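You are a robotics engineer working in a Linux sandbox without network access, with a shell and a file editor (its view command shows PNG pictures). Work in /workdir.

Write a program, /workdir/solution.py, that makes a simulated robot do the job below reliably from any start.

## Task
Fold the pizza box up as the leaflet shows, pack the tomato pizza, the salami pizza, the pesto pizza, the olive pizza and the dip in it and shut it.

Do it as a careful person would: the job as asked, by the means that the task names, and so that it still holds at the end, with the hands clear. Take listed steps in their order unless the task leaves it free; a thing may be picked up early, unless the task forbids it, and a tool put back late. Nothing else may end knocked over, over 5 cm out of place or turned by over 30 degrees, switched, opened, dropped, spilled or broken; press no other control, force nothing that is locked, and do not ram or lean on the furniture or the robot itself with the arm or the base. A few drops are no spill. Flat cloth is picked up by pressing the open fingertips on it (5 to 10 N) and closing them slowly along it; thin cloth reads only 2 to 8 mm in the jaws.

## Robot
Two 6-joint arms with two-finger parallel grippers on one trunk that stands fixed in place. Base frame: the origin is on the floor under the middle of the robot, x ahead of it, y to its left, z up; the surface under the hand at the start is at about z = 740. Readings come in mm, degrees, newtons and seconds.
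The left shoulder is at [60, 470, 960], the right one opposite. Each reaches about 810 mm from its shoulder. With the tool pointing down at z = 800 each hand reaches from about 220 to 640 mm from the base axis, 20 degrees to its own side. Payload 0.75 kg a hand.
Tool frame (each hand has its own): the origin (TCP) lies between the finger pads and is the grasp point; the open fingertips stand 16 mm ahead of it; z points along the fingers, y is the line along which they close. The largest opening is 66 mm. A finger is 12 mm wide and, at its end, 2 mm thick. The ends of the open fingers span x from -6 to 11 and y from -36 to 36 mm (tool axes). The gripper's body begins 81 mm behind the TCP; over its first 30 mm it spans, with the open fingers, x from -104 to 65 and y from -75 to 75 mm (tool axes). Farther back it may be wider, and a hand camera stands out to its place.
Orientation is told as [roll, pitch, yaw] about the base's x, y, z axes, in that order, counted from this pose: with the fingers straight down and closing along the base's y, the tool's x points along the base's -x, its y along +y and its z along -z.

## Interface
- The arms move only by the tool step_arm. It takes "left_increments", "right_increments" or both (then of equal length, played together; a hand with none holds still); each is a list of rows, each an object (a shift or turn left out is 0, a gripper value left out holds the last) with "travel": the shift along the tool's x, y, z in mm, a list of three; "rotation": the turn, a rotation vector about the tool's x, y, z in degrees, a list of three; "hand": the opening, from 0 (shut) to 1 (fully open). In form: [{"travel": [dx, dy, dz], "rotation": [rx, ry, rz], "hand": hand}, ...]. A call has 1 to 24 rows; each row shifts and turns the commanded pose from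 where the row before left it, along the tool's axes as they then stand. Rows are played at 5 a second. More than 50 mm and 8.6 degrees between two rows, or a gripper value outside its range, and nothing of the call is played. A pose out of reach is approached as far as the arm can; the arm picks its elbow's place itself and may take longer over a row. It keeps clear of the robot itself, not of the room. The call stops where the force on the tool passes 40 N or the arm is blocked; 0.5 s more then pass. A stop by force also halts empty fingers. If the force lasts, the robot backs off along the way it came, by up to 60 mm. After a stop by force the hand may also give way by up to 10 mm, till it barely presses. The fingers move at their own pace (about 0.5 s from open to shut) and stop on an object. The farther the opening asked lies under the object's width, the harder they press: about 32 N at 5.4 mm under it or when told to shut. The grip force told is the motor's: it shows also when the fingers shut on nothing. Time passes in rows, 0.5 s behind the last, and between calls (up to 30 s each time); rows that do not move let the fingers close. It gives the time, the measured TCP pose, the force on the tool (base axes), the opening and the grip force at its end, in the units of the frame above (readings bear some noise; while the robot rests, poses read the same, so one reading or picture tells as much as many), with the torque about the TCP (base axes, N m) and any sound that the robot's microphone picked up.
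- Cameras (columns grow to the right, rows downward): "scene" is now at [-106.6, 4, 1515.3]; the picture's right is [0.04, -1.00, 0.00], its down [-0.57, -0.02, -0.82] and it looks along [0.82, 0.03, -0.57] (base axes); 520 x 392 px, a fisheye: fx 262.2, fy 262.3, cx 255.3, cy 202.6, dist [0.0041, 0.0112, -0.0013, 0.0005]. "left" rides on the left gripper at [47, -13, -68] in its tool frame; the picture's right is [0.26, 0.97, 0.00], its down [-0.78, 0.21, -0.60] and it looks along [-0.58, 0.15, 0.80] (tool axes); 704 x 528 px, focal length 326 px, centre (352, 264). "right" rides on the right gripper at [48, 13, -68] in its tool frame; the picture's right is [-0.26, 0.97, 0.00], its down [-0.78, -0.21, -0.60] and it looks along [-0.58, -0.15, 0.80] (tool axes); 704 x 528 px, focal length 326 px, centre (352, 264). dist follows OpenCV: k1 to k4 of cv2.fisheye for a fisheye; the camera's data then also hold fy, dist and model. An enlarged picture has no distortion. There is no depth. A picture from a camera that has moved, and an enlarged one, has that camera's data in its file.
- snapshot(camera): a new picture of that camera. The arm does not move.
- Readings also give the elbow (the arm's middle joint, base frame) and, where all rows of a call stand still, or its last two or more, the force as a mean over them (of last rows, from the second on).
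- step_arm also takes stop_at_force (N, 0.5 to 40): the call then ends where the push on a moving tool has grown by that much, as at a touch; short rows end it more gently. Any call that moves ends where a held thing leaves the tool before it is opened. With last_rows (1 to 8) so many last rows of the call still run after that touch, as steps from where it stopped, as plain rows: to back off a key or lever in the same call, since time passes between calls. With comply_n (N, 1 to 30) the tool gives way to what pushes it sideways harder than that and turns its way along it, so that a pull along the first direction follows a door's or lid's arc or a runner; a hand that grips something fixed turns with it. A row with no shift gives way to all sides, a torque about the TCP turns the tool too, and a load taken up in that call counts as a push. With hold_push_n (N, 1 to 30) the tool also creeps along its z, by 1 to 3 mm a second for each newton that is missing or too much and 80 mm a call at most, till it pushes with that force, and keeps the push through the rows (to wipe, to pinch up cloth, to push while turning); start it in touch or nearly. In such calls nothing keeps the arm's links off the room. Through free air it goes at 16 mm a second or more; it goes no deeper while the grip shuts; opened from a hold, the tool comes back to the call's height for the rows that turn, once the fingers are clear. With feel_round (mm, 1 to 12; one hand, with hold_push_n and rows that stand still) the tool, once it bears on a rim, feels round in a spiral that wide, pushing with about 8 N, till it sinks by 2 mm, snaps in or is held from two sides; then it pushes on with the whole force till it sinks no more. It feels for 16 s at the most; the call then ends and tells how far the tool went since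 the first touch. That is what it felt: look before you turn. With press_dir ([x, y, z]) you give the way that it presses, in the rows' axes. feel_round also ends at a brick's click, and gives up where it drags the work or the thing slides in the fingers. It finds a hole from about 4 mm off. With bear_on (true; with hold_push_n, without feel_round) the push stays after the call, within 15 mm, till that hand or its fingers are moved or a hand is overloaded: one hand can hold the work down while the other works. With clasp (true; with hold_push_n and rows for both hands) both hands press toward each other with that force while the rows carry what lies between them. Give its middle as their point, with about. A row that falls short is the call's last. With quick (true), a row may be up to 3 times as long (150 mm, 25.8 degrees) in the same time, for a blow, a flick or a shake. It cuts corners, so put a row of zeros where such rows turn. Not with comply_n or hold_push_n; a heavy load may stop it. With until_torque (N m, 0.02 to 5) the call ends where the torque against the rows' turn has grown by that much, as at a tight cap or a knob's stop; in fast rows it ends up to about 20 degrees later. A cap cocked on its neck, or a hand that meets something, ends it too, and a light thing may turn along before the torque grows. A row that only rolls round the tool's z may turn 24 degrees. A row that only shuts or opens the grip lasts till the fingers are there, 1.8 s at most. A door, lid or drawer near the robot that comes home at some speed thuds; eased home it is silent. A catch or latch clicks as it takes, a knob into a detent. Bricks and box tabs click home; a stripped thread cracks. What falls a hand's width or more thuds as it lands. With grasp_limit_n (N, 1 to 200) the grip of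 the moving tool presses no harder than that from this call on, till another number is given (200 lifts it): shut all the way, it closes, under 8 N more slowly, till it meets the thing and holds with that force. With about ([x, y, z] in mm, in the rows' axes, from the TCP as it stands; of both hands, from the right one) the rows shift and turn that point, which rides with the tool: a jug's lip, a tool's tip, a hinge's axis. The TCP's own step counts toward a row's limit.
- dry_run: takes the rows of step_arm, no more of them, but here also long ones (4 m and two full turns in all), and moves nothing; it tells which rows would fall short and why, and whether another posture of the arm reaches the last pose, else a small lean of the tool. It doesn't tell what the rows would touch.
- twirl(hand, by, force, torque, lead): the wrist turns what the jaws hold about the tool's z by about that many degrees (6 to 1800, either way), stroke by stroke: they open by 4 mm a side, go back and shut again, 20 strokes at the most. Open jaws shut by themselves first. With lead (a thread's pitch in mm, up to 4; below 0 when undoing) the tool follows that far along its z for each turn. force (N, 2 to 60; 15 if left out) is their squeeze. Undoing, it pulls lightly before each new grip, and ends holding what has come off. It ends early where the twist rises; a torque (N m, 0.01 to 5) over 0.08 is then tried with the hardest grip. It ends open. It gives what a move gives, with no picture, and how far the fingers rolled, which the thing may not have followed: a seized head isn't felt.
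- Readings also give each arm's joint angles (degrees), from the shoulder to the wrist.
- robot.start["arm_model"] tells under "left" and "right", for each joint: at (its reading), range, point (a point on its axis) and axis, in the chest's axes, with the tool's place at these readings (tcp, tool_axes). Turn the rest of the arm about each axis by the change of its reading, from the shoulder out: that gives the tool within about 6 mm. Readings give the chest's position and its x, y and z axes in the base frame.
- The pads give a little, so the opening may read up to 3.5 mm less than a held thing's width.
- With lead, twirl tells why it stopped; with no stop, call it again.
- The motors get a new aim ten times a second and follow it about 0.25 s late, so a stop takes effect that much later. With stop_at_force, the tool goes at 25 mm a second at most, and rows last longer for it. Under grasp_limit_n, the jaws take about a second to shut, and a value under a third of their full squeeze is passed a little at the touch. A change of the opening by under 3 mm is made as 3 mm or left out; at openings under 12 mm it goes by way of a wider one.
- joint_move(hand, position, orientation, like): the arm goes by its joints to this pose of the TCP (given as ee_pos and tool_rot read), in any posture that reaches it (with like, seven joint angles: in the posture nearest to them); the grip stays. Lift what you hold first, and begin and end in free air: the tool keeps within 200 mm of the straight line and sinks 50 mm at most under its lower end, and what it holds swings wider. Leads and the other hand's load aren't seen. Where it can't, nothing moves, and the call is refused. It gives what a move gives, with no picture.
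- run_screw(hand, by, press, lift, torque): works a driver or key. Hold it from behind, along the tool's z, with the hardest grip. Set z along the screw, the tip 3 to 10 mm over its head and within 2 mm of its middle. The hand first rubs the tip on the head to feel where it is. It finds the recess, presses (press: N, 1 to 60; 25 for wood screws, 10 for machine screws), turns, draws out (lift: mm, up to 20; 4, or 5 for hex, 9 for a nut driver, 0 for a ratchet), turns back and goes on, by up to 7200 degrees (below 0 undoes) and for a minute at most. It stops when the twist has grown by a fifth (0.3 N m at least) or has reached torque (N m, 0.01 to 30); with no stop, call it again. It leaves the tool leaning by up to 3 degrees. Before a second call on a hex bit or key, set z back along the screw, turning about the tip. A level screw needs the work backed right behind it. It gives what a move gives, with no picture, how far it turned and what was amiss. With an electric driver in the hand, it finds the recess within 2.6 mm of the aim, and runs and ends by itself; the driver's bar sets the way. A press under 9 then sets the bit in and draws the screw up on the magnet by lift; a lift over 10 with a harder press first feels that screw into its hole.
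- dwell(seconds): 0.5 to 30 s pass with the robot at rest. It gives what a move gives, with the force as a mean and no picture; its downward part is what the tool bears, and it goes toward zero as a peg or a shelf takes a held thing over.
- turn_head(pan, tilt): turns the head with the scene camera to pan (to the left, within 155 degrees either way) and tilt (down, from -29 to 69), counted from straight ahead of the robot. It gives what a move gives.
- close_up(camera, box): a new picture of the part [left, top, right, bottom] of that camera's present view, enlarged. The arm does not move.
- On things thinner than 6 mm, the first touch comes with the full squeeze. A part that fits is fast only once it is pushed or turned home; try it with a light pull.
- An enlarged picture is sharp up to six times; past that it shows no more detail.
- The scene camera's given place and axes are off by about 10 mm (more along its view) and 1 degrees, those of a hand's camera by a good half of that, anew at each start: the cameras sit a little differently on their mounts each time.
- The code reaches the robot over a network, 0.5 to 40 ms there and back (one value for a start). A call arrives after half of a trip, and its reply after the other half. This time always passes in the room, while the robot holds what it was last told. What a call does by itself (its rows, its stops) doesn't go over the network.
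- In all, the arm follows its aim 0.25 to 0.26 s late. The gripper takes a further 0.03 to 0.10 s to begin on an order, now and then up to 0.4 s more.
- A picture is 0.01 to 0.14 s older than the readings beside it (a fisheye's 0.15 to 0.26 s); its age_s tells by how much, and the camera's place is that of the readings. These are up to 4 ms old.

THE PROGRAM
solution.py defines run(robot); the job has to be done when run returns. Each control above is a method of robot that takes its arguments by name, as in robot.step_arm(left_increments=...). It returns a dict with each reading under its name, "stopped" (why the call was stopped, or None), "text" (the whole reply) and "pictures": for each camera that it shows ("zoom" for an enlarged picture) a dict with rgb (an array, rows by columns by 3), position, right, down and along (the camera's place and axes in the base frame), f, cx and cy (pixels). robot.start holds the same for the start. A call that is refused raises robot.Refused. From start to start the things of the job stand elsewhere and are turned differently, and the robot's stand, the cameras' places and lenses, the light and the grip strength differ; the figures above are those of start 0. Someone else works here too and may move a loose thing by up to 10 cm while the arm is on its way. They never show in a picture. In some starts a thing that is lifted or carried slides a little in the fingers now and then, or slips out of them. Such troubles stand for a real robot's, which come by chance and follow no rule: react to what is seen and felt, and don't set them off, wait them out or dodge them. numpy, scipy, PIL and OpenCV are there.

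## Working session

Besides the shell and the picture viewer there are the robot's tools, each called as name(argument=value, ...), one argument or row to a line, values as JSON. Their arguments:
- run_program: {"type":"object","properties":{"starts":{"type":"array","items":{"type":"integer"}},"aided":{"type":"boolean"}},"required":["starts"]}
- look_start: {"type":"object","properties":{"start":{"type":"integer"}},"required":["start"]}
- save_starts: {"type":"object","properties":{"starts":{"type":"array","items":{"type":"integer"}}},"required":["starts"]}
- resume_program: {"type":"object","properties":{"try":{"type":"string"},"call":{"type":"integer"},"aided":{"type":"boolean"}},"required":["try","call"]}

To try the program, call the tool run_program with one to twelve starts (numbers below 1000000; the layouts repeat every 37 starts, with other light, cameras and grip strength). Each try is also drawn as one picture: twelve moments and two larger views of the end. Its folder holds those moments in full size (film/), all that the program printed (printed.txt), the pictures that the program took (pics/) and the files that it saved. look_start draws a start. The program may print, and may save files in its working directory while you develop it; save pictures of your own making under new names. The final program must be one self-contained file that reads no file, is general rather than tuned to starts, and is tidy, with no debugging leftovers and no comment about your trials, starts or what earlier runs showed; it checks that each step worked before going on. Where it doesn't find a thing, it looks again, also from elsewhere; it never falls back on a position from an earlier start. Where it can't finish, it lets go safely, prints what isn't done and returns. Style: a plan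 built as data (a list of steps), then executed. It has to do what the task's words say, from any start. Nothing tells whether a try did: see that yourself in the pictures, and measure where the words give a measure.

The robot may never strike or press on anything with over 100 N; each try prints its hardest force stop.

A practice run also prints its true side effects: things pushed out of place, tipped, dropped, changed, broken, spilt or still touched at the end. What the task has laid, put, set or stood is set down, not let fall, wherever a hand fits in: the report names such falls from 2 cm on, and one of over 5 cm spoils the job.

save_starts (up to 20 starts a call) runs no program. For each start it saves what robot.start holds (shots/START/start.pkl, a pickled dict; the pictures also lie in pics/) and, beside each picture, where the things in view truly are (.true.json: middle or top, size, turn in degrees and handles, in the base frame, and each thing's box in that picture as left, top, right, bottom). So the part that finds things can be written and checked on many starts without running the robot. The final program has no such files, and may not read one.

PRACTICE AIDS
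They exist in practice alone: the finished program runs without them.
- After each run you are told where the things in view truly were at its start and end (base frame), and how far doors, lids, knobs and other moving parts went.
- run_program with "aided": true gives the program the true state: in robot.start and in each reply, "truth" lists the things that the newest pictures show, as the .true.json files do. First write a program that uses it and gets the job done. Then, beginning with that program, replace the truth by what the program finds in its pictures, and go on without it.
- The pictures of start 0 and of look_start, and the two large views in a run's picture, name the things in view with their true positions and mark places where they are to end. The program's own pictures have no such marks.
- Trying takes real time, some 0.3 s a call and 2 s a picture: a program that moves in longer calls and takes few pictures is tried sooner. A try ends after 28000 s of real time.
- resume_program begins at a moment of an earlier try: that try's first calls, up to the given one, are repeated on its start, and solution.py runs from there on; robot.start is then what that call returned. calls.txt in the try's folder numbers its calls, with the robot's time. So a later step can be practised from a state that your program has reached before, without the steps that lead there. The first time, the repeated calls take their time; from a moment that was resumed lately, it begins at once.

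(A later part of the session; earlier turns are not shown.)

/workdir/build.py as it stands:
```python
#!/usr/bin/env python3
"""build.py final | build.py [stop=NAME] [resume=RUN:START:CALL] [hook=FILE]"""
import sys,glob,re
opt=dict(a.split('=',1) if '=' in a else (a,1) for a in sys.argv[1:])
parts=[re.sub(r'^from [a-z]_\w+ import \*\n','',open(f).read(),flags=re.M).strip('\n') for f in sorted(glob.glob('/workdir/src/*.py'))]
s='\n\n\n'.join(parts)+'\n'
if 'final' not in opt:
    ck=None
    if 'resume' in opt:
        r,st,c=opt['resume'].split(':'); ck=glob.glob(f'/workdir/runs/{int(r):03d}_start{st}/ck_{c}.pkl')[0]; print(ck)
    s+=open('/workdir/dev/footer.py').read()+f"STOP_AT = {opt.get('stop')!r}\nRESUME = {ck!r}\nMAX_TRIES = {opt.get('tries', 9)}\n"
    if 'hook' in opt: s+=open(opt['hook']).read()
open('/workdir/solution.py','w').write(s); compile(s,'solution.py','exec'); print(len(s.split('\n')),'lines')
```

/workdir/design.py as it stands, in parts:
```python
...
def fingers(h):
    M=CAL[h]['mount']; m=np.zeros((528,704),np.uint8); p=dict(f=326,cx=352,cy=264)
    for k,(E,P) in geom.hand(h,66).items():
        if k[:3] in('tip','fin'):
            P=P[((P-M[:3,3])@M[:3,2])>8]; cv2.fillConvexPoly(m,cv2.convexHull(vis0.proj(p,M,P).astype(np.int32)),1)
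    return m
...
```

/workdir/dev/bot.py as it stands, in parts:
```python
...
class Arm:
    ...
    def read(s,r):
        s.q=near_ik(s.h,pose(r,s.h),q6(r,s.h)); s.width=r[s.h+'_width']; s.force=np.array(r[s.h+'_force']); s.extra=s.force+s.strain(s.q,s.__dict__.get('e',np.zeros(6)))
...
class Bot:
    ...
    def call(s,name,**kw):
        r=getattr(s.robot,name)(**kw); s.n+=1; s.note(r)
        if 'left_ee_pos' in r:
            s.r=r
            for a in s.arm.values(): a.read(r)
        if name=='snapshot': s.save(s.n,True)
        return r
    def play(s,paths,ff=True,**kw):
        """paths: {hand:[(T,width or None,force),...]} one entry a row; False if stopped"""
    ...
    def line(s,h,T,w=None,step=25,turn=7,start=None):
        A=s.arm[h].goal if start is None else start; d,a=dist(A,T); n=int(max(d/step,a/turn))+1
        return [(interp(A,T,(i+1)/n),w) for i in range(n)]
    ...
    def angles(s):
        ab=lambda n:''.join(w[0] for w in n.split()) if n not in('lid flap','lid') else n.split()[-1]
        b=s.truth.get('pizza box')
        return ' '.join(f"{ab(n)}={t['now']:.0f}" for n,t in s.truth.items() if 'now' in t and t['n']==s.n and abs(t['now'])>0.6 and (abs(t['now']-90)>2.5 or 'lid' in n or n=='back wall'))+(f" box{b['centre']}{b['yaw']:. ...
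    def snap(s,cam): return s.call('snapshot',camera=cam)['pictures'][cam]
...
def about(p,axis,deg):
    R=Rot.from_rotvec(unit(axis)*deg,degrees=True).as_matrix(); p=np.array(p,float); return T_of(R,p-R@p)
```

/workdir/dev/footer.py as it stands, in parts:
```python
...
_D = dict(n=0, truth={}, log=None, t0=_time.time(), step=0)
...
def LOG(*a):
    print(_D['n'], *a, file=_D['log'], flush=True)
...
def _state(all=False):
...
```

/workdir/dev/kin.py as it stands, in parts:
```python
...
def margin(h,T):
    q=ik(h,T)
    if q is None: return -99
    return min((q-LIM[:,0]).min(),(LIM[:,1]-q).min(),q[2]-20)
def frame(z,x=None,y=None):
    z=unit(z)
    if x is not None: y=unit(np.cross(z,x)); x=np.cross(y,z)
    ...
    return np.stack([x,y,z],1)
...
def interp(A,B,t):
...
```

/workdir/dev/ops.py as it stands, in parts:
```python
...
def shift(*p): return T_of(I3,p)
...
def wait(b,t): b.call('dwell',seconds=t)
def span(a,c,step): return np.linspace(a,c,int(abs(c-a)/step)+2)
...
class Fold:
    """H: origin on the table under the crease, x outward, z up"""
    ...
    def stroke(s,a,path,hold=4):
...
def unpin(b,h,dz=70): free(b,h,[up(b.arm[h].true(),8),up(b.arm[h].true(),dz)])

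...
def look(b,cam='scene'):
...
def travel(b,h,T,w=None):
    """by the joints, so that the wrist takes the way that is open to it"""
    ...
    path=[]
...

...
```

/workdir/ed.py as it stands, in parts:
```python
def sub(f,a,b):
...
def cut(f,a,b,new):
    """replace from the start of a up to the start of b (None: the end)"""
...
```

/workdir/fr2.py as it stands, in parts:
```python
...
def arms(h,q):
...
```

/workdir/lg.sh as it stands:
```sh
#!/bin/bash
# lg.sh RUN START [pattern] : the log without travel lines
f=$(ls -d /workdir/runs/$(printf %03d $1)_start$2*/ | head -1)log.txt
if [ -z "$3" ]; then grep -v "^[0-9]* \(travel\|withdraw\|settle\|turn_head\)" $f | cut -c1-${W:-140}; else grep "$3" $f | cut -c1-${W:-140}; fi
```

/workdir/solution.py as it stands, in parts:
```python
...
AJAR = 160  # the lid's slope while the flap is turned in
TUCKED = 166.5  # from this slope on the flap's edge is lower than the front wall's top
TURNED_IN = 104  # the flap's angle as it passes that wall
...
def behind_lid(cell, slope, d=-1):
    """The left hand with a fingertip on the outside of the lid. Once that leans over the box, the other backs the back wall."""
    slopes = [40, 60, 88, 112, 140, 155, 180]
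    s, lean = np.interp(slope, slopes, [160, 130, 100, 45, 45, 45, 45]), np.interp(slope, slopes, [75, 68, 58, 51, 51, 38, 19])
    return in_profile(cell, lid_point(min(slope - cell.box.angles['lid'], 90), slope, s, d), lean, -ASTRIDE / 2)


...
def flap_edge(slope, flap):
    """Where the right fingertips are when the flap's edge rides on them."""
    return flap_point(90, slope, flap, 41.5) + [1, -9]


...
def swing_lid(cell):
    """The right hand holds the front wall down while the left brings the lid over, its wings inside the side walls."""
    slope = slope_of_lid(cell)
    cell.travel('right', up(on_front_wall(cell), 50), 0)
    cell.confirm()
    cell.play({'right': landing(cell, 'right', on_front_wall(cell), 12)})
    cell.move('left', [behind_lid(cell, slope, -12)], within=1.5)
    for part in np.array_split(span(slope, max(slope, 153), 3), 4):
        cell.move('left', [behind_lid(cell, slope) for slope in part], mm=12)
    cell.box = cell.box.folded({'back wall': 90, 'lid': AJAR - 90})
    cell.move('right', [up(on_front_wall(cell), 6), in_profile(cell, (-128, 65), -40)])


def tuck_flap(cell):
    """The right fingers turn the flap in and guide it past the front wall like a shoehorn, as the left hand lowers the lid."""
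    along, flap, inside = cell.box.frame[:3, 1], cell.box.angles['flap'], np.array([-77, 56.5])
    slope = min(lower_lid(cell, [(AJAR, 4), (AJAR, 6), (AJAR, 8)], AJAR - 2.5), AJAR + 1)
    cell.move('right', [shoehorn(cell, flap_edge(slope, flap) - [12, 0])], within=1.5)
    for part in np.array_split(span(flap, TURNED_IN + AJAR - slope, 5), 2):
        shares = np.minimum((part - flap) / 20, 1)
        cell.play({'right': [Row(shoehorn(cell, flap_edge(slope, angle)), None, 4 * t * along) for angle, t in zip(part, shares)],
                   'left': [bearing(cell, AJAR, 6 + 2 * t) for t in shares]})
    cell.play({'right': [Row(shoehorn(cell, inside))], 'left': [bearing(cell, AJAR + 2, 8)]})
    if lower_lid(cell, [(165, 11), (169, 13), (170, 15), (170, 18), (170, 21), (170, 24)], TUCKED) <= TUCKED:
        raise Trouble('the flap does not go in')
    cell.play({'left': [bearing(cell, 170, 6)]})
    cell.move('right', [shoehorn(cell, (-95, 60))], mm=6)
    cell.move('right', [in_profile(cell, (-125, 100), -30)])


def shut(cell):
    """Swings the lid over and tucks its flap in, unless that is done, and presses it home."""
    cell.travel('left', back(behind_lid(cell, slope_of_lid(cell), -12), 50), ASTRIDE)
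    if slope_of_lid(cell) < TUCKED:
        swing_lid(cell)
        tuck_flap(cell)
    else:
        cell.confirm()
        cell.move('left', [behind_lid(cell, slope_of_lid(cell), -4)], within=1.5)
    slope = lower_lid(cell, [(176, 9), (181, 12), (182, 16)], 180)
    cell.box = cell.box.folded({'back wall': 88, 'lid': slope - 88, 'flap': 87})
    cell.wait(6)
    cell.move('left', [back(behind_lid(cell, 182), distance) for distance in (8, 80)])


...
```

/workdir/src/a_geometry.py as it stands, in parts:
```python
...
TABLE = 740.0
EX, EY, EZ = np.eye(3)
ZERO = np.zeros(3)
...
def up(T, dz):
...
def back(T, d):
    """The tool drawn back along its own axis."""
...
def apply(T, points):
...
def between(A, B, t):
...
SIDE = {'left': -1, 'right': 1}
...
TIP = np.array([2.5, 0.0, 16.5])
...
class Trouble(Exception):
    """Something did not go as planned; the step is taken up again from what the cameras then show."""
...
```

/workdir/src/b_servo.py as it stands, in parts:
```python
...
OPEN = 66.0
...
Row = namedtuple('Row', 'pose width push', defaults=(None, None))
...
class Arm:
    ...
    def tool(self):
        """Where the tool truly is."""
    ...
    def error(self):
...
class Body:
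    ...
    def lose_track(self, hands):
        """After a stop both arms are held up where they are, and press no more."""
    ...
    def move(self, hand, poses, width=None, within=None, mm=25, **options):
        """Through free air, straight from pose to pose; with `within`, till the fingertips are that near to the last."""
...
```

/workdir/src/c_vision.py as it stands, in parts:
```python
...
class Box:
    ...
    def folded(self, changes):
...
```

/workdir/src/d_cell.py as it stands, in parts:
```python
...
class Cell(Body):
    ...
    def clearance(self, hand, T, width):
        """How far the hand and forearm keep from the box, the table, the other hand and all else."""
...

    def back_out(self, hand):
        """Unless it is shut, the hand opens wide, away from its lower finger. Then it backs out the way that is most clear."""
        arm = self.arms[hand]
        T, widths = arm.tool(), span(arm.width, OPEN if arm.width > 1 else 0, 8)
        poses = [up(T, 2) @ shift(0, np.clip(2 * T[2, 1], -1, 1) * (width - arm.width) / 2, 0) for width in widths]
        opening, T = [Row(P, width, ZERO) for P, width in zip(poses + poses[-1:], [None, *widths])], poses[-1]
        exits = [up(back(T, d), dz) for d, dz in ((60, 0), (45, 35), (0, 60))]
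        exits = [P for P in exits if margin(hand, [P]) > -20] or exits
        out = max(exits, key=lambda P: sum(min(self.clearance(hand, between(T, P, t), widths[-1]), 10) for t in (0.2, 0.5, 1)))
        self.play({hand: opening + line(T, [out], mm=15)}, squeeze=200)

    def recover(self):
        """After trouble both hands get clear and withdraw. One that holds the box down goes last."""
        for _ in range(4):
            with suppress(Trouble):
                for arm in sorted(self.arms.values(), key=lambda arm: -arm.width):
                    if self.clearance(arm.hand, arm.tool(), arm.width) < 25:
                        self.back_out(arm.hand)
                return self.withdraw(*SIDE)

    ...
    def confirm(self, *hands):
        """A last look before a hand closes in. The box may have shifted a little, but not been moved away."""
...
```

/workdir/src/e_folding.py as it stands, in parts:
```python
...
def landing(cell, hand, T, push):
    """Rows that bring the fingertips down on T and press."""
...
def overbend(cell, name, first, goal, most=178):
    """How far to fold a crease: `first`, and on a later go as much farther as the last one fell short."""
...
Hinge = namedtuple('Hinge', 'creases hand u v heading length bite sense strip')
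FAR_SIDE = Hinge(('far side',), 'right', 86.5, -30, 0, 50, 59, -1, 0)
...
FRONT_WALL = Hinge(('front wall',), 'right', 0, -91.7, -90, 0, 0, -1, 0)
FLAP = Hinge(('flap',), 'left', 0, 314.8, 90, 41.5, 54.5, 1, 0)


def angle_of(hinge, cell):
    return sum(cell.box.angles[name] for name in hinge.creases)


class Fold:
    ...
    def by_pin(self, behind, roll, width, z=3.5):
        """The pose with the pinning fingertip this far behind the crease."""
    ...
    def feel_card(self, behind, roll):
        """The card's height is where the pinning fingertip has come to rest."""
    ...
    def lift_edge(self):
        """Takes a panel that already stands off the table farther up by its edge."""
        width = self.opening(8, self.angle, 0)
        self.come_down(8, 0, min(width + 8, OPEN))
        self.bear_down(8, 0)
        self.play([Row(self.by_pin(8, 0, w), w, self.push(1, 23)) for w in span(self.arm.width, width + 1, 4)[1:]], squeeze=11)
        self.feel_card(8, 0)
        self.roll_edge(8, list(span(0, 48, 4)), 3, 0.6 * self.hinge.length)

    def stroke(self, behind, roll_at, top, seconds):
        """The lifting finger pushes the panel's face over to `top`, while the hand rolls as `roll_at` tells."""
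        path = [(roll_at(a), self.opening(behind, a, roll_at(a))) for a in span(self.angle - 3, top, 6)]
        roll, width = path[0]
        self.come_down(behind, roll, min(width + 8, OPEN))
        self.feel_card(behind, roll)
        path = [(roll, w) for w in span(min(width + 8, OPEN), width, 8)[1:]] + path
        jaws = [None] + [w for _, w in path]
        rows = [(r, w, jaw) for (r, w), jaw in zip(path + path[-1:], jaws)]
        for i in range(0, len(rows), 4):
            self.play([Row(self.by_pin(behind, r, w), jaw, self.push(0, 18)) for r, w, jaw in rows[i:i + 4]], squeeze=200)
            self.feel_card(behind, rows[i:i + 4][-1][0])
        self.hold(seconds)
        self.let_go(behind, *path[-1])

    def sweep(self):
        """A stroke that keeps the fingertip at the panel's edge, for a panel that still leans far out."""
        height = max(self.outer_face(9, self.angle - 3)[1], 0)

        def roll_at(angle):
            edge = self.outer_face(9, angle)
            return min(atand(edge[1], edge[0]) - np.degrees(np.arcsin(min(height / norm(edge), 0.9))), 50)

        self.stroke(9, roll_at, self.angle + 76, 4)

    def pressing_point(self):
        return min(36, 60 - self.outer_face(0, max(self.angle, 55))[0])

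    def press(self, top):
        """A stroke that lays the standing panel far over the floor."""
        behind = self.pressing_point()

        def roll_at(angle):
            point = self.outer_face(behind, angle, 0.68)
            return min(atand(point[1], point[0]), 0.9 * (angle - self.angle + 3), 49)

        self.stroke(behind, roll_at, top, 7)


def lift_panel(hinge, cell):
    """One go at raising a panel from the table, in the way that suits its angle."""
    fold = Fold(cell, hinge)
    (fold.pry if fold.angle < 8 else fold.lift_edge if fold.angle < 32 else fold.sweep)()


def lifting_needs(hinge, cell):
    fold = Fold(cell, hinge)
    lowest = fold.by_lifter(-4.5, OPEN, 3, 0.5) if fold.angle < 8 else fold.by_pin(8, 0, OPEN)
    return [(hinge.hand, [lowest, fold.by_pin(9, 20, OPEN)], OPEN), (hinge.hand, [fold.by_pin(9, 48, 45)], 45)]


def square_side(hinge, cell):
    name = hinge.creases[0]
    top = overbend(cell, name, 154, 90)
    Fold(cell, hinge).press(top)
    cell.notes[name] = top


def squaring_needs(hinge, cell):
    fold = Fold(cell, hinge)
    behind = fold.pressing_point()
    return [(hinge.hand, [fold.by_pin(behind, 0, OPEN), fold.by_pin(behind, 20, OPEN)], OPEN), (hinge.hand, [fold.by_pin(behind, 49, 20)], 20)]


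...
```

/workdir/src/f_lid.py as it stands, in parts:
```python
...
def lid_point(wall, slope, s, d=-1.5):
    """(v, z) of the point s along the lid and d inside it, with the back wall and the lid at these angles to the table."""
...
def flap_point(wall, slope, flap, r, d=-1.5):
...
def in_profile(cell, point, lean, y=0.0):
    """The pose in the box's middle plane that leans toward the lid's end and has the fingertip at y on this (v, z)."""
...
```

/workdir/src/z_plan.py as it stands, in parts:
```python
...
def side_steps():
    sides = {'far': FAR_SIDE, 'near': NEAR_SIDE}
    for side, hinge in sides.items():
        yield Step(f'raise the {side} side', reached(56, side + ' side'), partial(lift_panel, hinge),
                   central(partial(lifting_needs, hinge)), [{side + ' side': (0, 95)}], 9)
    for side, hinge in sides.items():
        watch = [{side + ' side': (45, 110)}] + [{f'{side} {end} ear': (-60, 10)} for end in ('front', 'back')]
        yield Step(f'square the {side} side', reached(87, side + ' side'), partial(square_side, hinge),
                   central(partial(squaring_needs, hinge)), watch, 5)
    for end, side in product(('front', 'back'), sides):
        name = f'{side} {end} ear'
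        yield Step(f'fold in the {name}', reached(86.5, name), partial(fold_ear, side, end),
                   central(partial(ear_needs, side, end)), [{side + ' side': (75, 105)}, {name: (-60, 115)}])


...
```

```bash
cd /workdir && cat > src/h_shutting.py <<'EOF'
from g_packing import *


# ---------------------------------------------------------------------------- shutting

ASTRIDE = 54  # the opening that spans the lid's crease
LEVER = 90  # how far from that crease the lid is pressed down
AJAR = 155  # the lid's slope while the flap is turned in
TUCKED = 167.5  # from this slope on the flap's edge is lower than the front wall's top


def slope_of_lid(cell):
    return cell.box.angles['back wall'] + cell.box.angles['lid']


def is_shut(cell):
    return slope_of_lid(cell) > 177


def behind_lid(cell, slope, d=-1):
    """The left hand with a fingertip on the outside of the lid. Once that leans over the box, the other backs the back wall."""
    slopes = [40, 60, 88, 112, 140, 155, 180]
    s, lean = np.interp(slope, slopes, [160, 130, 100, 45, 45, 45, 45]), np.interp(slope, slopes, [75, 68, 58, 51, 51, 38, 19])
    return in_profile(cell, lid_point(min(slope - cell.box.angles['lid'], 90), slope, s, d), lean, -ASTRIDE / 2)


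def on_lid(cell, slope, s=LEVER):
    """The left hand with one fingertip on the lid and the other just clear of it."""
    return in_profile(cell, lid_point(90, slope, s), 175 - slope, -ASTRIDE / 2)


def bearing(cell, T, down):
    return Row(T, None, cell.box.frame[:3, :3] @ [0, -2.5, -down])


def lower_lid(cell, stages, enough):
    """The left hand goes down in stages (slope, push) till the lid is low enough. Returns the slope that it feels."""
    for slope, down in stages:
        cell.play({'left': [bearing(cell, on_lid(cell, slope - less), down) for less in (1.5, 0)]})
        felt = slope - np.degrees(cell.arms['left'].error()[2] / LEVER)
        if felt > enough:
            break
    return felt


def shoehorn(cell, point):
    return in_profile(cell, point, -32, 1.5)


def flap_edge(slope, flap):
    """Where the right fingertips are when the flap's edge rides on them."""
    return flap_point(90, slope, flap, 41.5) + [2, -14]


def on_front_wall(cell):
    return in_profile(cell, (-89, 53), -45)


def shutting_needs(cell):
    return [('left', [behind_lid(cell, slope) for slope in span(slope_of_lid(cell), 164, 20)] + [on_lid(cell, 181)], ASTRIDE),
            ('right', [on_front_wall(cell), shoehorn(cell, flap_edge(AJAR, 45))], 0)]


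def swing_lid(cell):
    """The right hand holds the front wall down while the left brings the lid over, its wings inside the side walls."""
    start, end = slope_of_lid(cell), np.clip(slope_of_lid(cell), AJAR, 161)
    cell.travel('left', back(behind_lid(cell, start, -12), 50), ASTRIDE)
    cell.travel('right', up(on_front_wall(cell), 50), 0)
    cell.confirm()
    cell.play({'right': landing(cell, 'right', on_front_wall(cell), 12)})
    cell.move('left', [behind_lid(cell, start, -12)], within=1.5)
    for part in np.array_split(span(start, end, 3), 2):
        cell.move('left', [behind_lid(cell, slope) for slope in part], mm=12)
    cell.box = cell.box.folded({'back wall': 90, 'lid': end - 90})
    cell.move('right', [up(on_front_wall(cell), 6), in_profile(cell, (-128, 65), -40)])


def turn_flap_in(cell):
    """The right fingers turn the flap in and come to stand over the inner edge of the front wall, like a shoehorn."""
    along, slope, flap = cell.box.frame[:3, 1], slope_of_lid(cell), cell.box.angles['flap']
    cell.move('right', [shoehorn(cell, flap_edge(slope, flap) - [12, 0])], within=1.5)
    for part in np.array_split(span(flap, 100, 5), 2):
        pushes = [min((angle - flap) / 10, 3) * along for angle in part]
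        cell.play({'right': [Row(shoehorn(cell, flap_edge(slope, angle)), None, push) for angle, push in zip(part, pushes)],
                   'left': [Row(behind_lid(cell, slope), None, -push) for push in pushes]})
    cell.play({'right': [Row(shoehorn(cell, point)) for point in np.linspace(flap_edge(slope, 100), (-77, 57), 4)[1:]],
               'left': [Row(behind_lid(cell, angle)) for angle in np.linspace(slope, 160, 4)[1:]]})


def tuck_flap(cell):
    """The left fingertip slides out along the lid for leverage and lowers it, so that the flap runs down the right fingers."""
    cell.play({'left': [bearing(cell, behind_lid(cell, 162), 6), bearing(cell, behind_lid(cell, 164), 10)]})
    cell.play({'left': [bearing(cell, on_lid(cell, 163, s), np.interp(s, [45, LEVER], [10, 6])) for s in span(45, LEVER, 9)]})
    if lower_lid(cell, [(166, 6), (169, 6), (170, 9), (170, 13), (170, 17)], TUCKED + 1) < TUCKED:
        raise Trouble('the flap does not go in')
    cell.play({'left': [bearing(cell, on_lid(cell, 170), 4)]})
    cell.move('right', [shoehorn(cell, (-95, 60))], mm=6)
    cell.move('right', [in_profile(cell, (-125, 100), -30)])


def shut(cell):
    """Swings the lid over and tucks its flap in, unless that is done, and presses it home."""
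    if slope_of_lid(cell) < TUCKED:
        swing_lid(cell)
        turn_flap_in(cell)
        tuck_flap(cell)
    else:
        cell.travel('left', up(on_lid(cell, slope_of_lid(cell)), 50), ASTRIDE)
        cell.confirm()
        cell.move('left', [up(on_lid(cell, slope_of_lid(cell)), 4)], within=1.5)
    slope = lower_lid(cell, [(175, 4), (179, 5), (181, 7), (181, 11), (181, 15)], 179.8)
    cell.box = cell.box.folded({'back wall': 88, 'lid': slope - 88, 'flap': 87})
    cell.wait(6)
    unpin(cell, 'left')
EOF
cat > e10.py <<'EOF'
from ed import *
sub('e', """def angle_of(hinge, cell):""", """MOST_ROLL = 41  # a fingertip that is pressed on at a flatter slant can wedge itself in the card


def angle_of(hinge, cell):""")
sub('e', "FLAP = Hinge(('flap',), 'left', 0, 314.8, 90, 41.5, 54.5, 1, 0)\n\n\nMOST_ROLL", "FLAP = Hinge(('flap',), 'left', 0, 314.8, 90, 41.5, 54.5, 1, 0)\nMOST_ROLL")
sub('e', "list(span(0, 48, 4))", "list(span(0, MOST_ROLL, 4))")
sub('e', "0.9))), 50)", "0.9))), MOST_ROLL)")
sub('e', "self.angle + 76, 4)", "min(self.angle + 76, 126), 4)")
sub('e', "return min(36, 60 -", "return min(40, 60 -")
sub('e', "0.9 * (angle - self.angle + 3), 49)", "0.9 * (angle - self.angle + 3), MOST_ROLL)")
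sub('e', "fold.by_pin(9, 48, 45)", "fold.by_pin(9, MOST_ROLL, 45)")
sub('e', "fold.by_pin(behind, 49, 20)", "fold.by_pin(behind, MOST_ROLL, 20)")
cut('d', "    def back_out(self, hand):", "    def recover(self):", '''    def back_out(self, hand):
        """Unless it is shut, the hand opens wide, away from its lower finger, and backs out the way that is most clear.

        A fingertip that lies slantwise on the card is first stood up a little, lest it take the card along.
        """
        arm = self.arms[hand]
        T, widths = arm.tool(), span(arm.width, OPEN if arm.width > 1 else 0, 8)
        upper = np.clip(2 * T[2, 1], -1, 1)
        tip = apply(T, TIP - [0, upper * arm.width / 2, 0])
        poses, push = [T @ shift(0, upper * (width - arm.width) / 2, 0) for width in widths], ZERO
        if tip[2] < TABLE + 8 and abs(T[2, 1]) > 0.5:
            poses, push = poses + [about(tip, np.cross(T[:3, 2], -EZ), angle) @ poses[-1] for angle in (5, 10)], -3 * EZ
        opening, T = [Row(P, width, push) for P, width in zip(poses + poses[-1:], [None, *widths, None, None])], poses[-1]
        exits = [up(back(T, d), dz) for d, dz in ((60, 0), (45, 35), (0, 60))]
        exits = [P for P in exits if margin(hand, [P]) > -20] or exits
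        out = max(exits, key=lambda P: sum(min(self.clearance(hand, between(T, P, t), widths[-1]), 10) for t in (0.2, 0.5, 1)))
        self.play({hand: opening + line(T, [out], mm=15)}, squeeze=200)

''')
EOF
python3 e10.py && cat > hook_stuck.py <<'EOF'
def HOOK(cell):
    for a in cell.arms.values(): a.read(cell.robot.start)
    cell.lose_track(SIDE)
    cell.recover()
    cell.look([{'far side': (45, 110)}], SIDE)
EOF
./build.py resume=100:14:280 hook=hook_stuck.py "stop=fold in the far front"
```

```text
/workdir/runs/100_start14/ck_280.pkl
2311 lines
```

resume_program(
  try="100_start14",
  call=291,
  aided=true,
)

```text
start 14: the program ran to its end; ended at 639 s after 156 calls; force stops 2, the hardest at 43 N; side effects: none; picture: runs/104_start14/film.png
truly, at the start (base frame, mm): pizza box middle [337.0, 64.0, 741.0], turned 6.0 degrees; tomato pizza middle [620.0, 228.0, 759.0], turned -91.0 degrees; pizza box inside top [337.0, 66.0, 743.0], turned 6.0 degrees; salami pizza middle [614.0, 131.0, 759.0], turned -96.0 degrees; pesto pizza middle [607.0, 33.0, 759.0], turned -92.0 degrees; olive pizza middle [601.0, -65.0, 759.0], turned -97.0 degrees; dip middle [595.0, -156.0, 763.0], turned -94.0 degrees; microphone capsule middle [348.0, -772.0, 763.0], turned -180.0 degrees; microphone dock middle [428.0, -657.0, 755.0], turned -90.0 degrees; capsule holder middle [348.0, -772.0, 748.0], turned -90.0 degrees; slim battery middle [348.0, -539.0, 769.0], turned -180.0 degrees; slim battery middle [348.0, -499.0, 769.0], turned -180.0 degrees; channel ring middle [498.0, -772.0, 744.0], turned -180.0 degrees; pizza box back wall middle [324.0, 180.0, 741.0], turned to -0.0 degrees (shut 90.0, open 0.0); pizza box right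 back ear middle [435.0, 192.0, 741.0], turned to 0.0 degrees (shut 90.0, open 0.0); cell holder middle [348.0, -487.0, 753.0], turned -90.0 degrees
truly, at the end (base frame, mm): pizza box middle [367.0, -30.0, 742.0], turned 6.0 degrees; tomato pizza middle [620.0, 228.0, 759.0], turned -91.0 degrees; pizza box inside top [366.0, -29.0, 743.0], turned 6.0 degrees; salami pizza middle [614.0, 131.0, 759.0], turned -96.0 degrees; pesto pizza middle [607.0, 33.0, 759.0], turned -92.0 degrees; olive pizza middle [601.0, -65.0, 759.0], turned -97.0 degrees; dip middle [595.0, -156.0, 763.0], turned -94.0 degrees; battery barrel middle [348.0, -447.0, 783.0], turned -90.0 degrees; pizza box inner wall middle [384.0, -203.0, 742.0], turned to 0.0 degrees (shut 90.0, open 0.0); pizza box left front ear middle [277.0, -153.0, 767.0], turned to -32.4 degrees (shut 90.0, open 0.0); pizza box wall top middle [381.0, -175.0, 742.0], turned to -0.0 degrees (shut 90.0, open 0.0); microphone handle middle [468.0, -457.0, 792.0], turned -90.0 degrees; cell holder middle [348.0, -487.0, 753.0], turned -90.0 degrees; pizza box front wall middle [378.0, -147.0, 742.0], turned to 0.0 degrees (shut 90.0, open 0.0); pizza box lid flap middle [333.0, 303.0, 742.0], turned to 0.3 degrees (shut 90.0, open 0.0); pizza box right front ear middle [472.0, -137.0, 766.0], turned to -13.1 degrees (shut 90.0, open 0.0)
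truly, parts that move: pizza box back wall turns from 90 (shut) to 0 (open) degrees: -0 at the start, -0.1 to 0.3 on the way, -0 at the end; pizza box right back ear turns from 90 (shut) to 0 (open) degrees: 0 at the start, -29.7 to 0 on the way, -13.6 at the end; pizza box right side turns from 90 (shut) to 0 (open) degrees: 135.8 at the start, 68.3 to 148.6 on the way, 87.9 at the end; pizza box right front ear turns from 90 (shut) to 0 (open) degrees: -4.7 at the start, -29.2 to -1.6 on the way, -13.1 at the end; pizza box front wall turns from 90 (shut) to 0 (open) degrees: 0.9 at the start, -0 to 0.9 on the way, 0 at the end; pizza box wall top turns from 90 (shut) to 0 (open) degrees: -0.1 at the start, -0.1 to -0 on the way, -0 at the end; pizza box left side turns from 90 (shut) to 0 (open) degrees: 65.2 at the start, 65 to 154.9 on the way, 91.9 at the end; pizza box inner wall turns from 90 (shut) to 0 (open) degrees: 0.1 at the start, 0 to 0.1 on the way, 0 at the end
square the near side: right hand out of reach, approached as far as the arm can: row 3 (row 3: joint 2 at its end (1 is at the shoulder); short by 4.0 mm and 0.0 degrees)
fold in the far front ear: stop here
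calls 436 first not done: fold in the far front ear
```

```bash
cd /workdir && W=150 ./lg.sh 104 14
```

```text
281 back_out r:e[-0.  -3.  -4.4] F[ 1.  3. -2.] w66.1 g0.1 fs=68 ffe=-2 fbe=-2 ns=65 box391,-46,742,9,0 
292 LOOK [394.5 -46.5 740. ] 8.8 d[ 3.5 -0.5] -0.2 m821/0 rms0.42 fs=67.1(68) ns=61.4(65)
292 ==== ATTEMPT square the far side fs=68 ffe=-2 fbe=-2 ns=65 box391,-46,742,9,0
295 LOOK [394.6 -46.5 740. ] 8.7 d[ 3.6 -0.5] -0.3 m455/0 rms0.38 ns=59.1(65)
296 come_down r:e[-0.4 -1.2 -1.4] F[1. 1. 2.] w66.1 g0.1  
298 come_down r:e[-0.1 -0.4 -0.4] F[-2. -4. 15.] w66.1 g0.1 box391,-46,741,9,0 
299 stroke r:e[ 0.9 -0.5 -0.3] F[ 6.  5. 14.] w58.0 g0.1 fs=75 
300 stroke r:e[ 1.6 -0.6  0.7] F[ 4.  5. 12.] w53.5 g0.1 fs=97 
301 stroke r:e[ 2.5 -1.2  1. ] F[ 8.  4. 19.] w37.1 g0.1 fs=120 
302 stroke r:e[ 3.2 -1.   0.9] F[ 7.  4. 15.] w24.1 g3.3 fs=138 ffe=-7 fbe=-6 box390,-46,741,9,0 
303 stroke r:e[ 6.4 -0.6  3.6] F[ 0. -0.  5.] w19.4 g3.7 fs=136 box390,-47,741,9,0 stopped in row 2 (right hand): the held thing left the tool; the co
304 stroke r:e[ 4.5 -1.4  2.4] F[ 2.  0. 14.] w16.6 g10.1 fs=142 ffe=-13 fbe=-13 box388,-47,741,9,0 
305 hold r:e[ 3.  -1.5  0.4] F[ 3. -4. 21.] w19.1 g7.8 fs=144 ffe=-20 fbe=-20 box387,-47,741,9,0 
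306 hold fs=143 
307 let_go r:e[-2.8 -0.4 -3.5] F[-5. -6. 11.] w65.9 g0.1 fs=84 ffe=-6 fbe=-6 box378,-46,741,9,0 
308 let_go r:e[ 0.2 -0.9 -4.1] F[ 3.  3. -1.] w65.9 g0.1 box378,-47,742,8,0 
319 LOOK [381.9 -47.4 740. ] 7.9 d[ 3.9 -0.4] -0.1 m784/0 rms0.48 fs=84.0(84) ffe=-6.7(-6) fbe=-6.5(-6) ns=59.8(65)
319 ==== RESULT 292 square the far side fs=84(84) ffe=-7(-6) fbe=-6(-6)  t76
319 ==== ATTEMPT square the far side fs=84 ffe=-6 fbe=-6 ns=65 box378,-47,742,8,0
322 LOOK [382.3 -47.4 740. ] 7.9 d[ 4.3 -0.4] -0.1 m490/0 rms0.30 ns=59.1(65)
323 come_down r:e[ 0.8 -2.6 -1.6] F[0. 0. 1.] w52.9 g0.0  
326 come_down r:e[ 0.2 -0.  -0.3] F[-1. -3. 15.] w52.9 g0.1 box378,-47,741,8,0 
327 stroke r:e[ 0.9 -0.3 -0.2] F[ 6.  4. 13.] w44.6 g0.2 fs=86 
328 stroke r:e[ 1.4 -0.1 -0. ] F[ 4.  5. 13.] w40.3 g0.1 fs=108 
329 stroke r:e[1.4 0.2 0.2] F[ 2. -0. 24.] w30.4 g0.1 fs=130 
330 stroke r:e[ 4.4 -0.6  1.6] F[ 7.  3. 20.] w20.5 g0.0 fs=143 ffe=-20 fbe=-20 box376,-47,741,8,0 
331 stroke r:e[ 5.5 -0.6  2.3] F[ 7.  5. 16.] w15.8 g8.2 fs=146 ffe=-22 fbe=-22 box375,-47,741,8,0 
332 hold r:e[ 5.6 -0.6  2.3] F[ 2.  0. 21.] w15.7 g6.7  
333 hold fs=149 ffe=-29 fbe=-30 
334 let_go r:e[-0.2 -1.5 -1.7] F[-2. -5.  7.] w65.9 g0.0 fs=88 ffe=-13 fbe=-14 box366,-47,741,7,0 
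335 let_go r:e[ 0.  -0.1  1.9] F[ 2.  4. -1.] w66.1 g0.1 box366,-47,742,7,0 
340 LOOK [370.4 -47.5 740. ] 6.8 d[ 4.4 -0.5] -0.2 m884/0 rms0.41 fs=88.3(88) ffe=-13.5(-13) fbe=-13.7(-14) ns=60.7(65)
340 ==== RESULT 319 square the far side fs=88(88) ffe=-14(-13) fbe=-14(-14) ok t133
340 ==== ATTEMPT square the near side fs=88 ffe=-13 fbe=-14 ns=65 box366,-47,742,7,0
343 LOOK [370.6 -47.7 740. ] 6.9 d[ 4.6 -0.7] -0.1 m518/0 rms0.34 ns=60.8(65)
344 come_down r:e[ 0.6 -2.1 -1.5] F[ 1. -0.  2.] w66.1 g0.2  
346 come_down r:e[ 0.4  0.6 -0.5] F[-1.  0. 20.] w65.5 g0.0 box366,-47,741,7,0 
347 stroke r:e[-1.1  0.1 -0. ] F[-4. -5. 23.] w57.8 g0.0 ns=68 box365,-47,741,7,0 
348 stroke r:e[-1.4  0.2  0.1] F[-4. -4. 23.] w52.9 g0.1 ns=90 
349 stroke r:e[-2.3 -0.3  1.1] F[-6. -6. 25.] w41.0 g0.1 ns=110 
350 stroke r:e[-3.7 -0.6  0.9] F[-6. -6. 25.] w25.7 g0.1 ns=128 
351 stroke r:e[-5.4 -0.1  0.6] F[-7. -4. 17.] w16.9 g7.4 ns=139 nfe=-9 nbe=-9 box367,-46,741,7,0 
352 hold r:e[-5.3  0.1 -0. ] F[-0.  1.  7.] w16.4 g0.2 ns=132 nfe=-1 nbe=-1 box372,-44,741,8,0 stopped in row 1 (right hand): the held thing left the 
353 hold r:e[-1.2  1.   0.4] F[-1.  0.  2.] w16.4 g0.4 ns=122 box380,-41,741,10,0 
354 hold ns=109 box393,-37,742,12,0 
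355 let_go r:e[ 1.4 -0.3 -0.6] F[3. 3. 2.] w66.1 g0.1 ns=76 box393,-38,742,12,0 
356 let_go r:e[-0.1 -0.5 -3. ] F[ 0. -0. -2.] w66.1 g0.1  
367 LOOK [397.  -38.7 740. ] 11.0 d[ 4.  -0.7] -1.0 m861/0 rms0.46 ns=77.7(76) nfe=-1.1(-1) nbe=-1.1(-1)
367 ==== RESULT 340 square the near side ns=78(76) nfe=-1(-1) nbe=-1(-1)  t192
367 ==== ATTEMPT square the near side fs=88 ffe=-13 fbe=-14 ns=76 nfe=-1 nbe=-1 box393,-38,742,12,0
370 LOOK [397.6 -38.9 740. ] 11.0 d[ 4.6 -0.9] -1.0 m566/0 rms0.36
371 come_down r:e[-0.2 -1.9 -0. ] F[0. 1. 1.] w59.0 g0.1  
375 come_down r:e[ 0.1 -1.1 -0.3] F[-3. -4. 16.] w58.7 g0.0 box393,-38,741,12,0 
376 stroke r:e[-0.3 -1.1 -0.1] F[-4. -6. 22.] w49.9 g0.1 ns=80 
377 stroke r:e[-0.5 -1.   0.1] F[-5. -6. 24.] w44.8 g0.2 ns=103 
378 stroke r:e[-1.2 -1.4  1. ] F[-8. -7. 25.] w35.3 g0.0 ns=123 
379 stroke r:e[-3.6 -1.7  1.7] F[-1. -1.  6.] w23.9 g3.5 ns=138 nfe=-10 nbe=-10 stopped in row 4 (right hand): the held thing left the tool; the comma
380 stroke r:e[-2.8 -1.7  0.7] F[-7. -8. 30.] w22.9 g0.1 ns=141 nfe=-12 nbe=-12 
381 stroke r:e[-7.6 -2.2  5.1] F[-6. -4. 28.] w18.4 g10.1 ns=147 nfe=-23 nbe=-23 
382 back_out r:e[ 20.6   3.9 -72. ] F[-1.  0. 17.] w17.3 g7.6 ns=149 nfe=-36 nbe=-36 stopped in row 2 (right hand): the force on the tool passed its l
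383 back_out r:e[ 19.2   3.5 -69.9] F[-2. -0.  5.] w15.5 g2.4 ns=146 nfe=-28 nbe=-29 stopped in row 1 (right hand): the held thing left the tool; the 
384 back_out r:e[-1.1 -0.7 -3.3] F[-1.  0. -2.] w66.1 g0.1 ns=85 nfe=-13 nbe=-13 box395,-38,742,12,0 
395 LOOK [399.1 -38.2 740. ] 11.0 d[ 4.1 -0.2] -1.0 m1060/0 rms0.42 ns=86.1(85) nfe=-13.1(-13) nbe=-13.7(-13)
395 ==== RESULT 367 square the near side ns=86(85) nfe=-13(-13) nbe=-14(-13)  t250
395 ==== ATTEMPT square the near side fs=88 ffe=-13 fbe=-14 ns=85 nfe=-13 nbe=-13 box395,-38,742,12,0
398 LOOK [399.7 -38.2 740. ] 11.0 d[ 4.7 -0.2] -1.0 m443/0 rms0.30
399 drag l:e[-1.7  1.3 -0. ] F[-4.  5. 12.] w0.0 g25.7 r:e[-0.5 -1.6 -0.1] F[ 1. -1. 13.] w0.0 g25.0  
400 drag l:e[-2.5  0.7  0.3] F[ 2. -3. 11.] w0.0 g25.8 r:e[ 1.7 -1.6  0.3] F[10. -1. 13.] w0.0 g24.7 box362,-33,742,6,0 
401 drag l:e[-2.6  0.9  0.2] F[-2.  0. 15.] w0.0 g25.9 r:e[ 0.7 -1.5  0.3] F[ 8. -6. 16.] w0.0 g24.4 box362,-33,742,5,0 
402 drag l:e[ 0.2  0.7 -0.6] F[ 0.  0. -2.] w0.0 g26.1 r:e[0.3 1.  0.8] F[-0. -0. -3.] w0.0 g25.0 box361,-33,742,5,0 
409 LOOK [364.9 -32.6 740. ] 4.7 d[3.9 0.4] -0.3 m1043/0 rms0.43
412 LOOK [365.4 -32.7 740. ] 4.7 d[4.4 0.3] -0.3 m605/0 rms0.35
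413 come_down r:e[ 0.2 -0.7 -0.9] F[0. 0. 1.] w52.0 g0.1  
414 come_down r:e[ 0.6 -1.2 -0.6] F[-2. -2. 20.] w51.5 g0.1 box361,-33,741,5,0 
415 stroke r:e[-0.  -1.4  0.1] F[-4. -7. 23.] w43.2 g0.1 ns=89 
416 stroke r:e[-0.3 -1.4  0.1] F[-5. -8. 25.] w38.5 g0.0 ns=113 box361,-32,741,5,0 
417 stroke r:e[-0.  -1.5  0.2] F[-5. -7. 25.] w28.6 g0.1 ns=134 
418 stroke r:e[-5.2 -1.4  3.1] F[ 1.  0. 10.] w16.0 g4.7 ns=148 nfe=-28 nbe=-28 stopped in row 4 (right hand): the held thing left the tool; the comma
419 stroke r:e[-3.7 -1.2  1.8] F[-4. -3. 21.] w19.3 g6.0 nfe=-34 nbe=-34 
420 stroke r:e[-4.4 -1.   2.9] F[1. 0. 9.] w12.6 g4.7 ns=150 nfe=-37 nbe=-37 box362,-32,741,5,0 stopped in row 1 (right hand): the held thing left the
421 stroke r:e[-2.9 -0.6  1.1] F[-5. -5. 28.] w15.7 g10.6 ns=152 nfe=-38 nbe=-39 box362,-31,741,5,0 
422 hold r:e[-2.8 -0.4  0.7] F[-3. -4. 27.] w15.3 g9.3 ns=153 nfe=-43 nbe=-43 
423 hold ns=155 nfe=-61 nbe=-61 
424 let_go r:e[ 2.  -0.4 -1.4] F[3. 4. 2.] w65.5 g0.0 ns=92 nfe=-32 nbe=-32 box367,-30,742,6,0 
425 let_go r:e[-2.1 -0.2 -4.8] F[-0.  0. -2.] w65.5 g0.0  
436 LOOK [370.6 -30.6 740. ] 5.1 d[ 3.6 -0.6] -0.9 m964/2 rms0.42 ns=92.8(92) nfe=-32.8(-32) nbe=-32.4(-32)
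436 ==== RESULT 395 square the near side ns=93(92) nfe=-33(-32) nbe=-32(-32) ok t354
436 END fs=88 ffe=-13 fbe=-14 ns=92 nfe=-32 nbe=-32 box367,-30,742,6,0
```

```bash
cd /workdir && cat > hook_stuck.py <<'EOF'
def HOOK(cell):
    for a in cell.arms.values(): a.read(cell.robot.start)
    cell.lose_track(SIDE)
    cell.recover()
    cell.look([{'far side': (45, 110)}], SIDE)
    arm = cell.arms['right']
    fold = Fold(cell, FAR_SIDE); behind = 46
    def lifted(r, what):
        cell.move('right', [fold.by_pin(behind, r, 20, 20)])
        cell.call('snapshot', camera='right'); z = _D['truth']['pizza box']['centre'][2]
        LOG('shot', r, what, z, _state())
        return z > 743.5
    cell.travel('right', fold.by_pin(behind, 43, 20, 80), 20)
    for r in (43, 45, 47, 49, 52):
        cell.move('right', [fold.by_pin(behind, r, 20, 20)])
        for P in (17, 21, 25, 28):
            try:
                fold.play([Row(fold.by_pin(behind, r, 20, 8)), Row(fold.by_pin(behind, r, 20), None, fold.push(0, 6))])
                fold.feel_card(behind, r); s0 = fold.sunk
                fold.play([Row(fold.by_pin(behind, r, 20), None, fold.push(2, P))] * 5)
                fold.feel_card(behind, r); LOG('sunk', r, P, round(s0, 2), round(fold.sunk, 2), arm.force)
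                fold.play([Row(fold.by_pin(behind, r, 20), None, fold.push(0, 4))])
            except Trouble as t: LOG('sunk', r, P, 'STOP')
            if lifted(r, P):
                fold.play([Row(fold.by_pin(behind, q, 20), None, fold.push(0, 4)) for q in (r, r - 7, r - 14, r - 7, r)])
    raise Trouble('end of hook')
EOF
./build.py resume=100:14:280 hook=hook_stuck.py
```

```text
/workdir/runs/100_start14/ck_280.pkl
2332 lines
```

resume_program(
  try="100_start14",
  call=291,
  aided=true,
)

```text
start 14: the program ran to its end; ended at 562 s after 131 calls; force stops 1, the hardest at 40 N; side effects: supper box is still touched; picture: runs/105_start14/film.png
truly, at the start (base frame, mm): pizza box middle [337.0, 64.0, 741.0], turned 6.0 degrees; tomato pizza middle [620.0, 228.0, 759.0], turned -91.0 degrees; pizza box inside top [337.0, 66.0, 743.0], turned 6.0 degrees; salami pizza middle [614.0, 131.0, 759.0], turned -96.0 degrees; pesto pizza middle [607.0, 33.0, 759.0], turned -92.0 degrees; olive pizza middle [601.0, -65.0, 759.0], turned -97.0 degrees; dip middle [595.0, -156.0, 763.0], turned -94.0 degrees; microphone capsule middle [348.0, -772.0, 763.0], turned -180.0 degrees; microphone dock middle [428.0, -657.0, 755.0], turned -90.0 degrees; capsule holder middle [348.0, -772.0, 748.0], turned -90.0 degrees; slim battery middle [348.0, -539.0, 769.0], turned -180.0 degrees; slim battery middle [348.0, -499.0, 769.0], turned -180.0 degrees; channel ring middle [498.0, -772.0, 744.0], turned -180.0 degrees; pizza box back wall middle [324.0, 180.0, 741.0], turned to -0.0 degrees (shut 90.0, open 0.0); pizza box right back ear middle [435.0, 192.0, 741.0], turned to 0.0 degrees (shut 90.0, open 0.0); cell holder middle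 [348.0, -487.0, 753.0], turned -90.0 degrees
truly, at the end (base frame, mm): pizza box middle [383.0, -41.0, 741.0], turned 16.0 degrees; tomato pizza middle [620.0, 228.0, 759.0], turned -91.0 degrees; pizza box inside top [383.0, -39.0, 743.0], turned 16.0 degrees; salami pizza middle [614.0, 131.0, 759.0], turned -96.0 degrees; pesto pizza middle [607.0, 33.0, 759.0], turned -92.0 degrees; olive pizza middle [601.0, -65.0, 759.0], turned -97.0 degrees; dip middle [595.0, -156.0, 763.0], turned -94.0 degrees; pizza box right side middle [476.0, -15.0, 765.0], turned to 68.2 degrees (shut 90.0, open 0.0); pizza box front wall middle [415.0, -153.0, 742.0], turned to 0.9 degrees (shut 90.0, open 0.0); pizza box right front ear middle [508.0, -128.0, 764.0], turned to -1.6 degrees (shut 90.0, open 0.0); pizza box wall top middle [423.0, -181.0, 742.0], turned to 0.0 degrees (shut 90.0, open 0.0); pizza box left side middle [290.0, -68.0, 764.0], turned to 64.2 degrees (shut 90.0, open 0.0); pizza box inner wall middle [430.0, -208.0, 743.0], turned to 0.1 degrees (shut 90.0, open 0.0); pizza box left front ear middle [322.0, -181.0, 764.0], turned to 0.3 degrees (shut 90.0, open 0.0); pizza box back wall middle [352.0, 71.0, 741.0], turned to 0.0 degrees (shut 90.0, open 0.0); pizza box right back ear middle [445.0, 97.0, 764.0], turned to -1.5 degrees (shut 90.0, open 0.0)
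truly, parts that move: pizza box back wall turns from 90 (shut) to 0 (open) degrees: -0 at the start, -2 to 2.7 on the way, 0 at the end; pizza box right back ear turns from 90 (shut) to 0 (open) degrees: 0 at the start, -4.7 to 0 on the way, -1.5 at the end; pizza box right side turns from 90 (shut) to 0 (open) degrees: 135.8 at the start, 68.2 to 135.8 on the way, 68.2 at the end; pizza box right front ear turns from 90 (shut) to 0 (open) degrees: -4.7 at the start, -4.7 to -1.6 on the way, -1.6 at the end; pizza box front wall turns from 90 (shut) to 0 (open) degrees: 0.9 at the start, 0 to 0.9 on the way, 0.9 at the end; pizza box wall top turns from 90 (shut) to 0 (open) degrees: -0.1 at the start, -0.1 to 0 on the way, 0 at the end; pizza box left side turns from 90 (shut) to 0 (open) degrees: 65.2 at the start, 64.2 to 65.2 on the way, 64.2 at the end; pizza box inner wall turns from 90 (shut) to 0 (open) degrees: 0.1 at the start, 0 to 0.1 on the way, 0.1 at the end
square the far side: end of hook
calls 411 first not done: square the far side
```

```bash
cd /workdir && grep "shot\|sunk" runs/105_start14/log.txt | cut -c1-70 | paste - -
```

```text
296 sunk 43 17 -0.19 -0.28 [ 2.9  1.  16.7]	299 shot 43 17 742.0 
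301 sunk 43 21 -0.14 -0.4 [ 0.9 -1.3 21.8]	304 shot 43 21 742.0 
306 sunk 43 25 -0.26 -0.23 [ 1.6 -1.3 25.7]	309 shot 43 25 742.0 
311 sunk 43 28 -0.38 -0.18 [ 2.2  0.  29.3]	314 shot 43 28 742.0 
317 sunk 45 17 0.01 -0.18 [ 2.5  0.3 15.3]	320 shot 45 17 742.0 
322 sunk 45 21 -0.16 -0.26 [ 1.8 -0.5 21.5]	325 shot 45 21 754.0 
328 sunk 45 25 -0.07 -0.33 [ 3.5  1.3 24.5]	331 shot 45 25 763.0 
334 sunk 45 28 -0.12 -0.28 [ 1.4 -3.3 30.2]	337 shot 45 28 754.0 
341 sunk 47 17 -0.27 -0.29 [ 0.3 -2.1 17.3]	344 shot 47 17 742.0 
346 sunk 47 21 -0.4 -0.38 [ 1.7 -1.1 21.6]	349 shot 47 21 753.0 box392,-40,753,10,6
352 sunk 47 25 -0.27 -0.33 [ 3.   2.3 26.9]	355 shot 47 25 754.0 
358 sunk 47 28 -0.17 -0.25 [ 4.2  1.1 28.4]	361 shot 47 28 754.0 
365 sunk 49 17 -0.18 -0.09 [ 2.6  1.6 15.2]	368 shot 49 17 742.0 
370 sunk 49 21 -0.24 -0.14 [ 2.8  0.2 18.7]	373 shot 49 21 760.0 
376 sunk 49 25 -0.37 -0.11 [-1.9 -4.3 27.8]	379 shot 49 25 754.0 box390,-39,754,12,6
382 sunk 49 28 -0.02 -0.41 [ 2.2 -0.4 27.3]	385 shot 49 28 757.0 
389 sunk 52 17 -0.2 -0.29 [ 2.9  1.1 17.2]	392 shot 52 17 754.0 
395 sunk 52 21 -0.18 -0.51 [ 1.5 -2.1 21.7]	398 shot 52 21 754.0 
401 sunk 52 25 -0.07 -0.5 [ 0.3 -0.9 25.4]	404 shot 52 25 760.0 
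407 sunk 52 28 -0.13 -0.33 [ 4.   2.6 28.8]	410 shot 52 28 759.0 box384,-42,759,15,2
```

```bash
cd /workdir && cat > e10.py <<'EOF'
from ed import *
sub('e', "MOST_ROLL = 41 ", "MOST_ROLL = 42 ")
sub('e', "min(self.angle + 76, 126), 4)", "min(self.angle + 76, 120), 4)")
sub('e', "return min(40, 60 -", "return min(46, 60 -")
cut('e', "    def press(self, top):", "def lift_panel(", '''    def press(self, top):
        """A stroke that lays the standing panel far over the floor. At its end the hand rolls back, so that friction holds the card."""
        def roll_at(angle):
            return min(0.9 * (angle - self.angle + 3), np.interp(angle, [132, 160], [MOST_ROLL, 29]))

        self.stroke(self.pressing_point(), roll_at, top, 7)


''')
sub('e', '''    name = hinge.creases[0]
    top = overbend(cell, name, 154, 90)
    Fold(cell, hinge).press(top)
    cell.notes[name] = top
''', '''    """A side that still leans far out leaves the pinning finger too short a lever for the whole way."""
    fold, name = Fold(cell, hinge), hinge.creases[0]
    if fold.angle < 73:
        return fold.press(138)
    top = overbend(cell, name, 154, 90, 166)
    fold.press(top)
    cell.notes[name] = top
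''')
sub('e', "jaw, self.push(0, 18))", "jaw, self.push(0, 20))")
sub('z', "watch, 5)", "watch, 6)")
EOF
python3 e10.py && cat > hook_stuck.py <<'EOF'
def HOOK(cell):
    for a in cell.arms.values(): a.read(cell.robot.start)
    cell.lose_track(SIDE)
    cell.recover()
    cell.look([{'far side': (45, 110)}], SIDE)
EOF
./build.py resume=100:14:280 hook=hook_stuck.py "stop=fold in the far front"
```

```text
/workdir/runs/100_start14/ck_280.pkl
2311 lines
```

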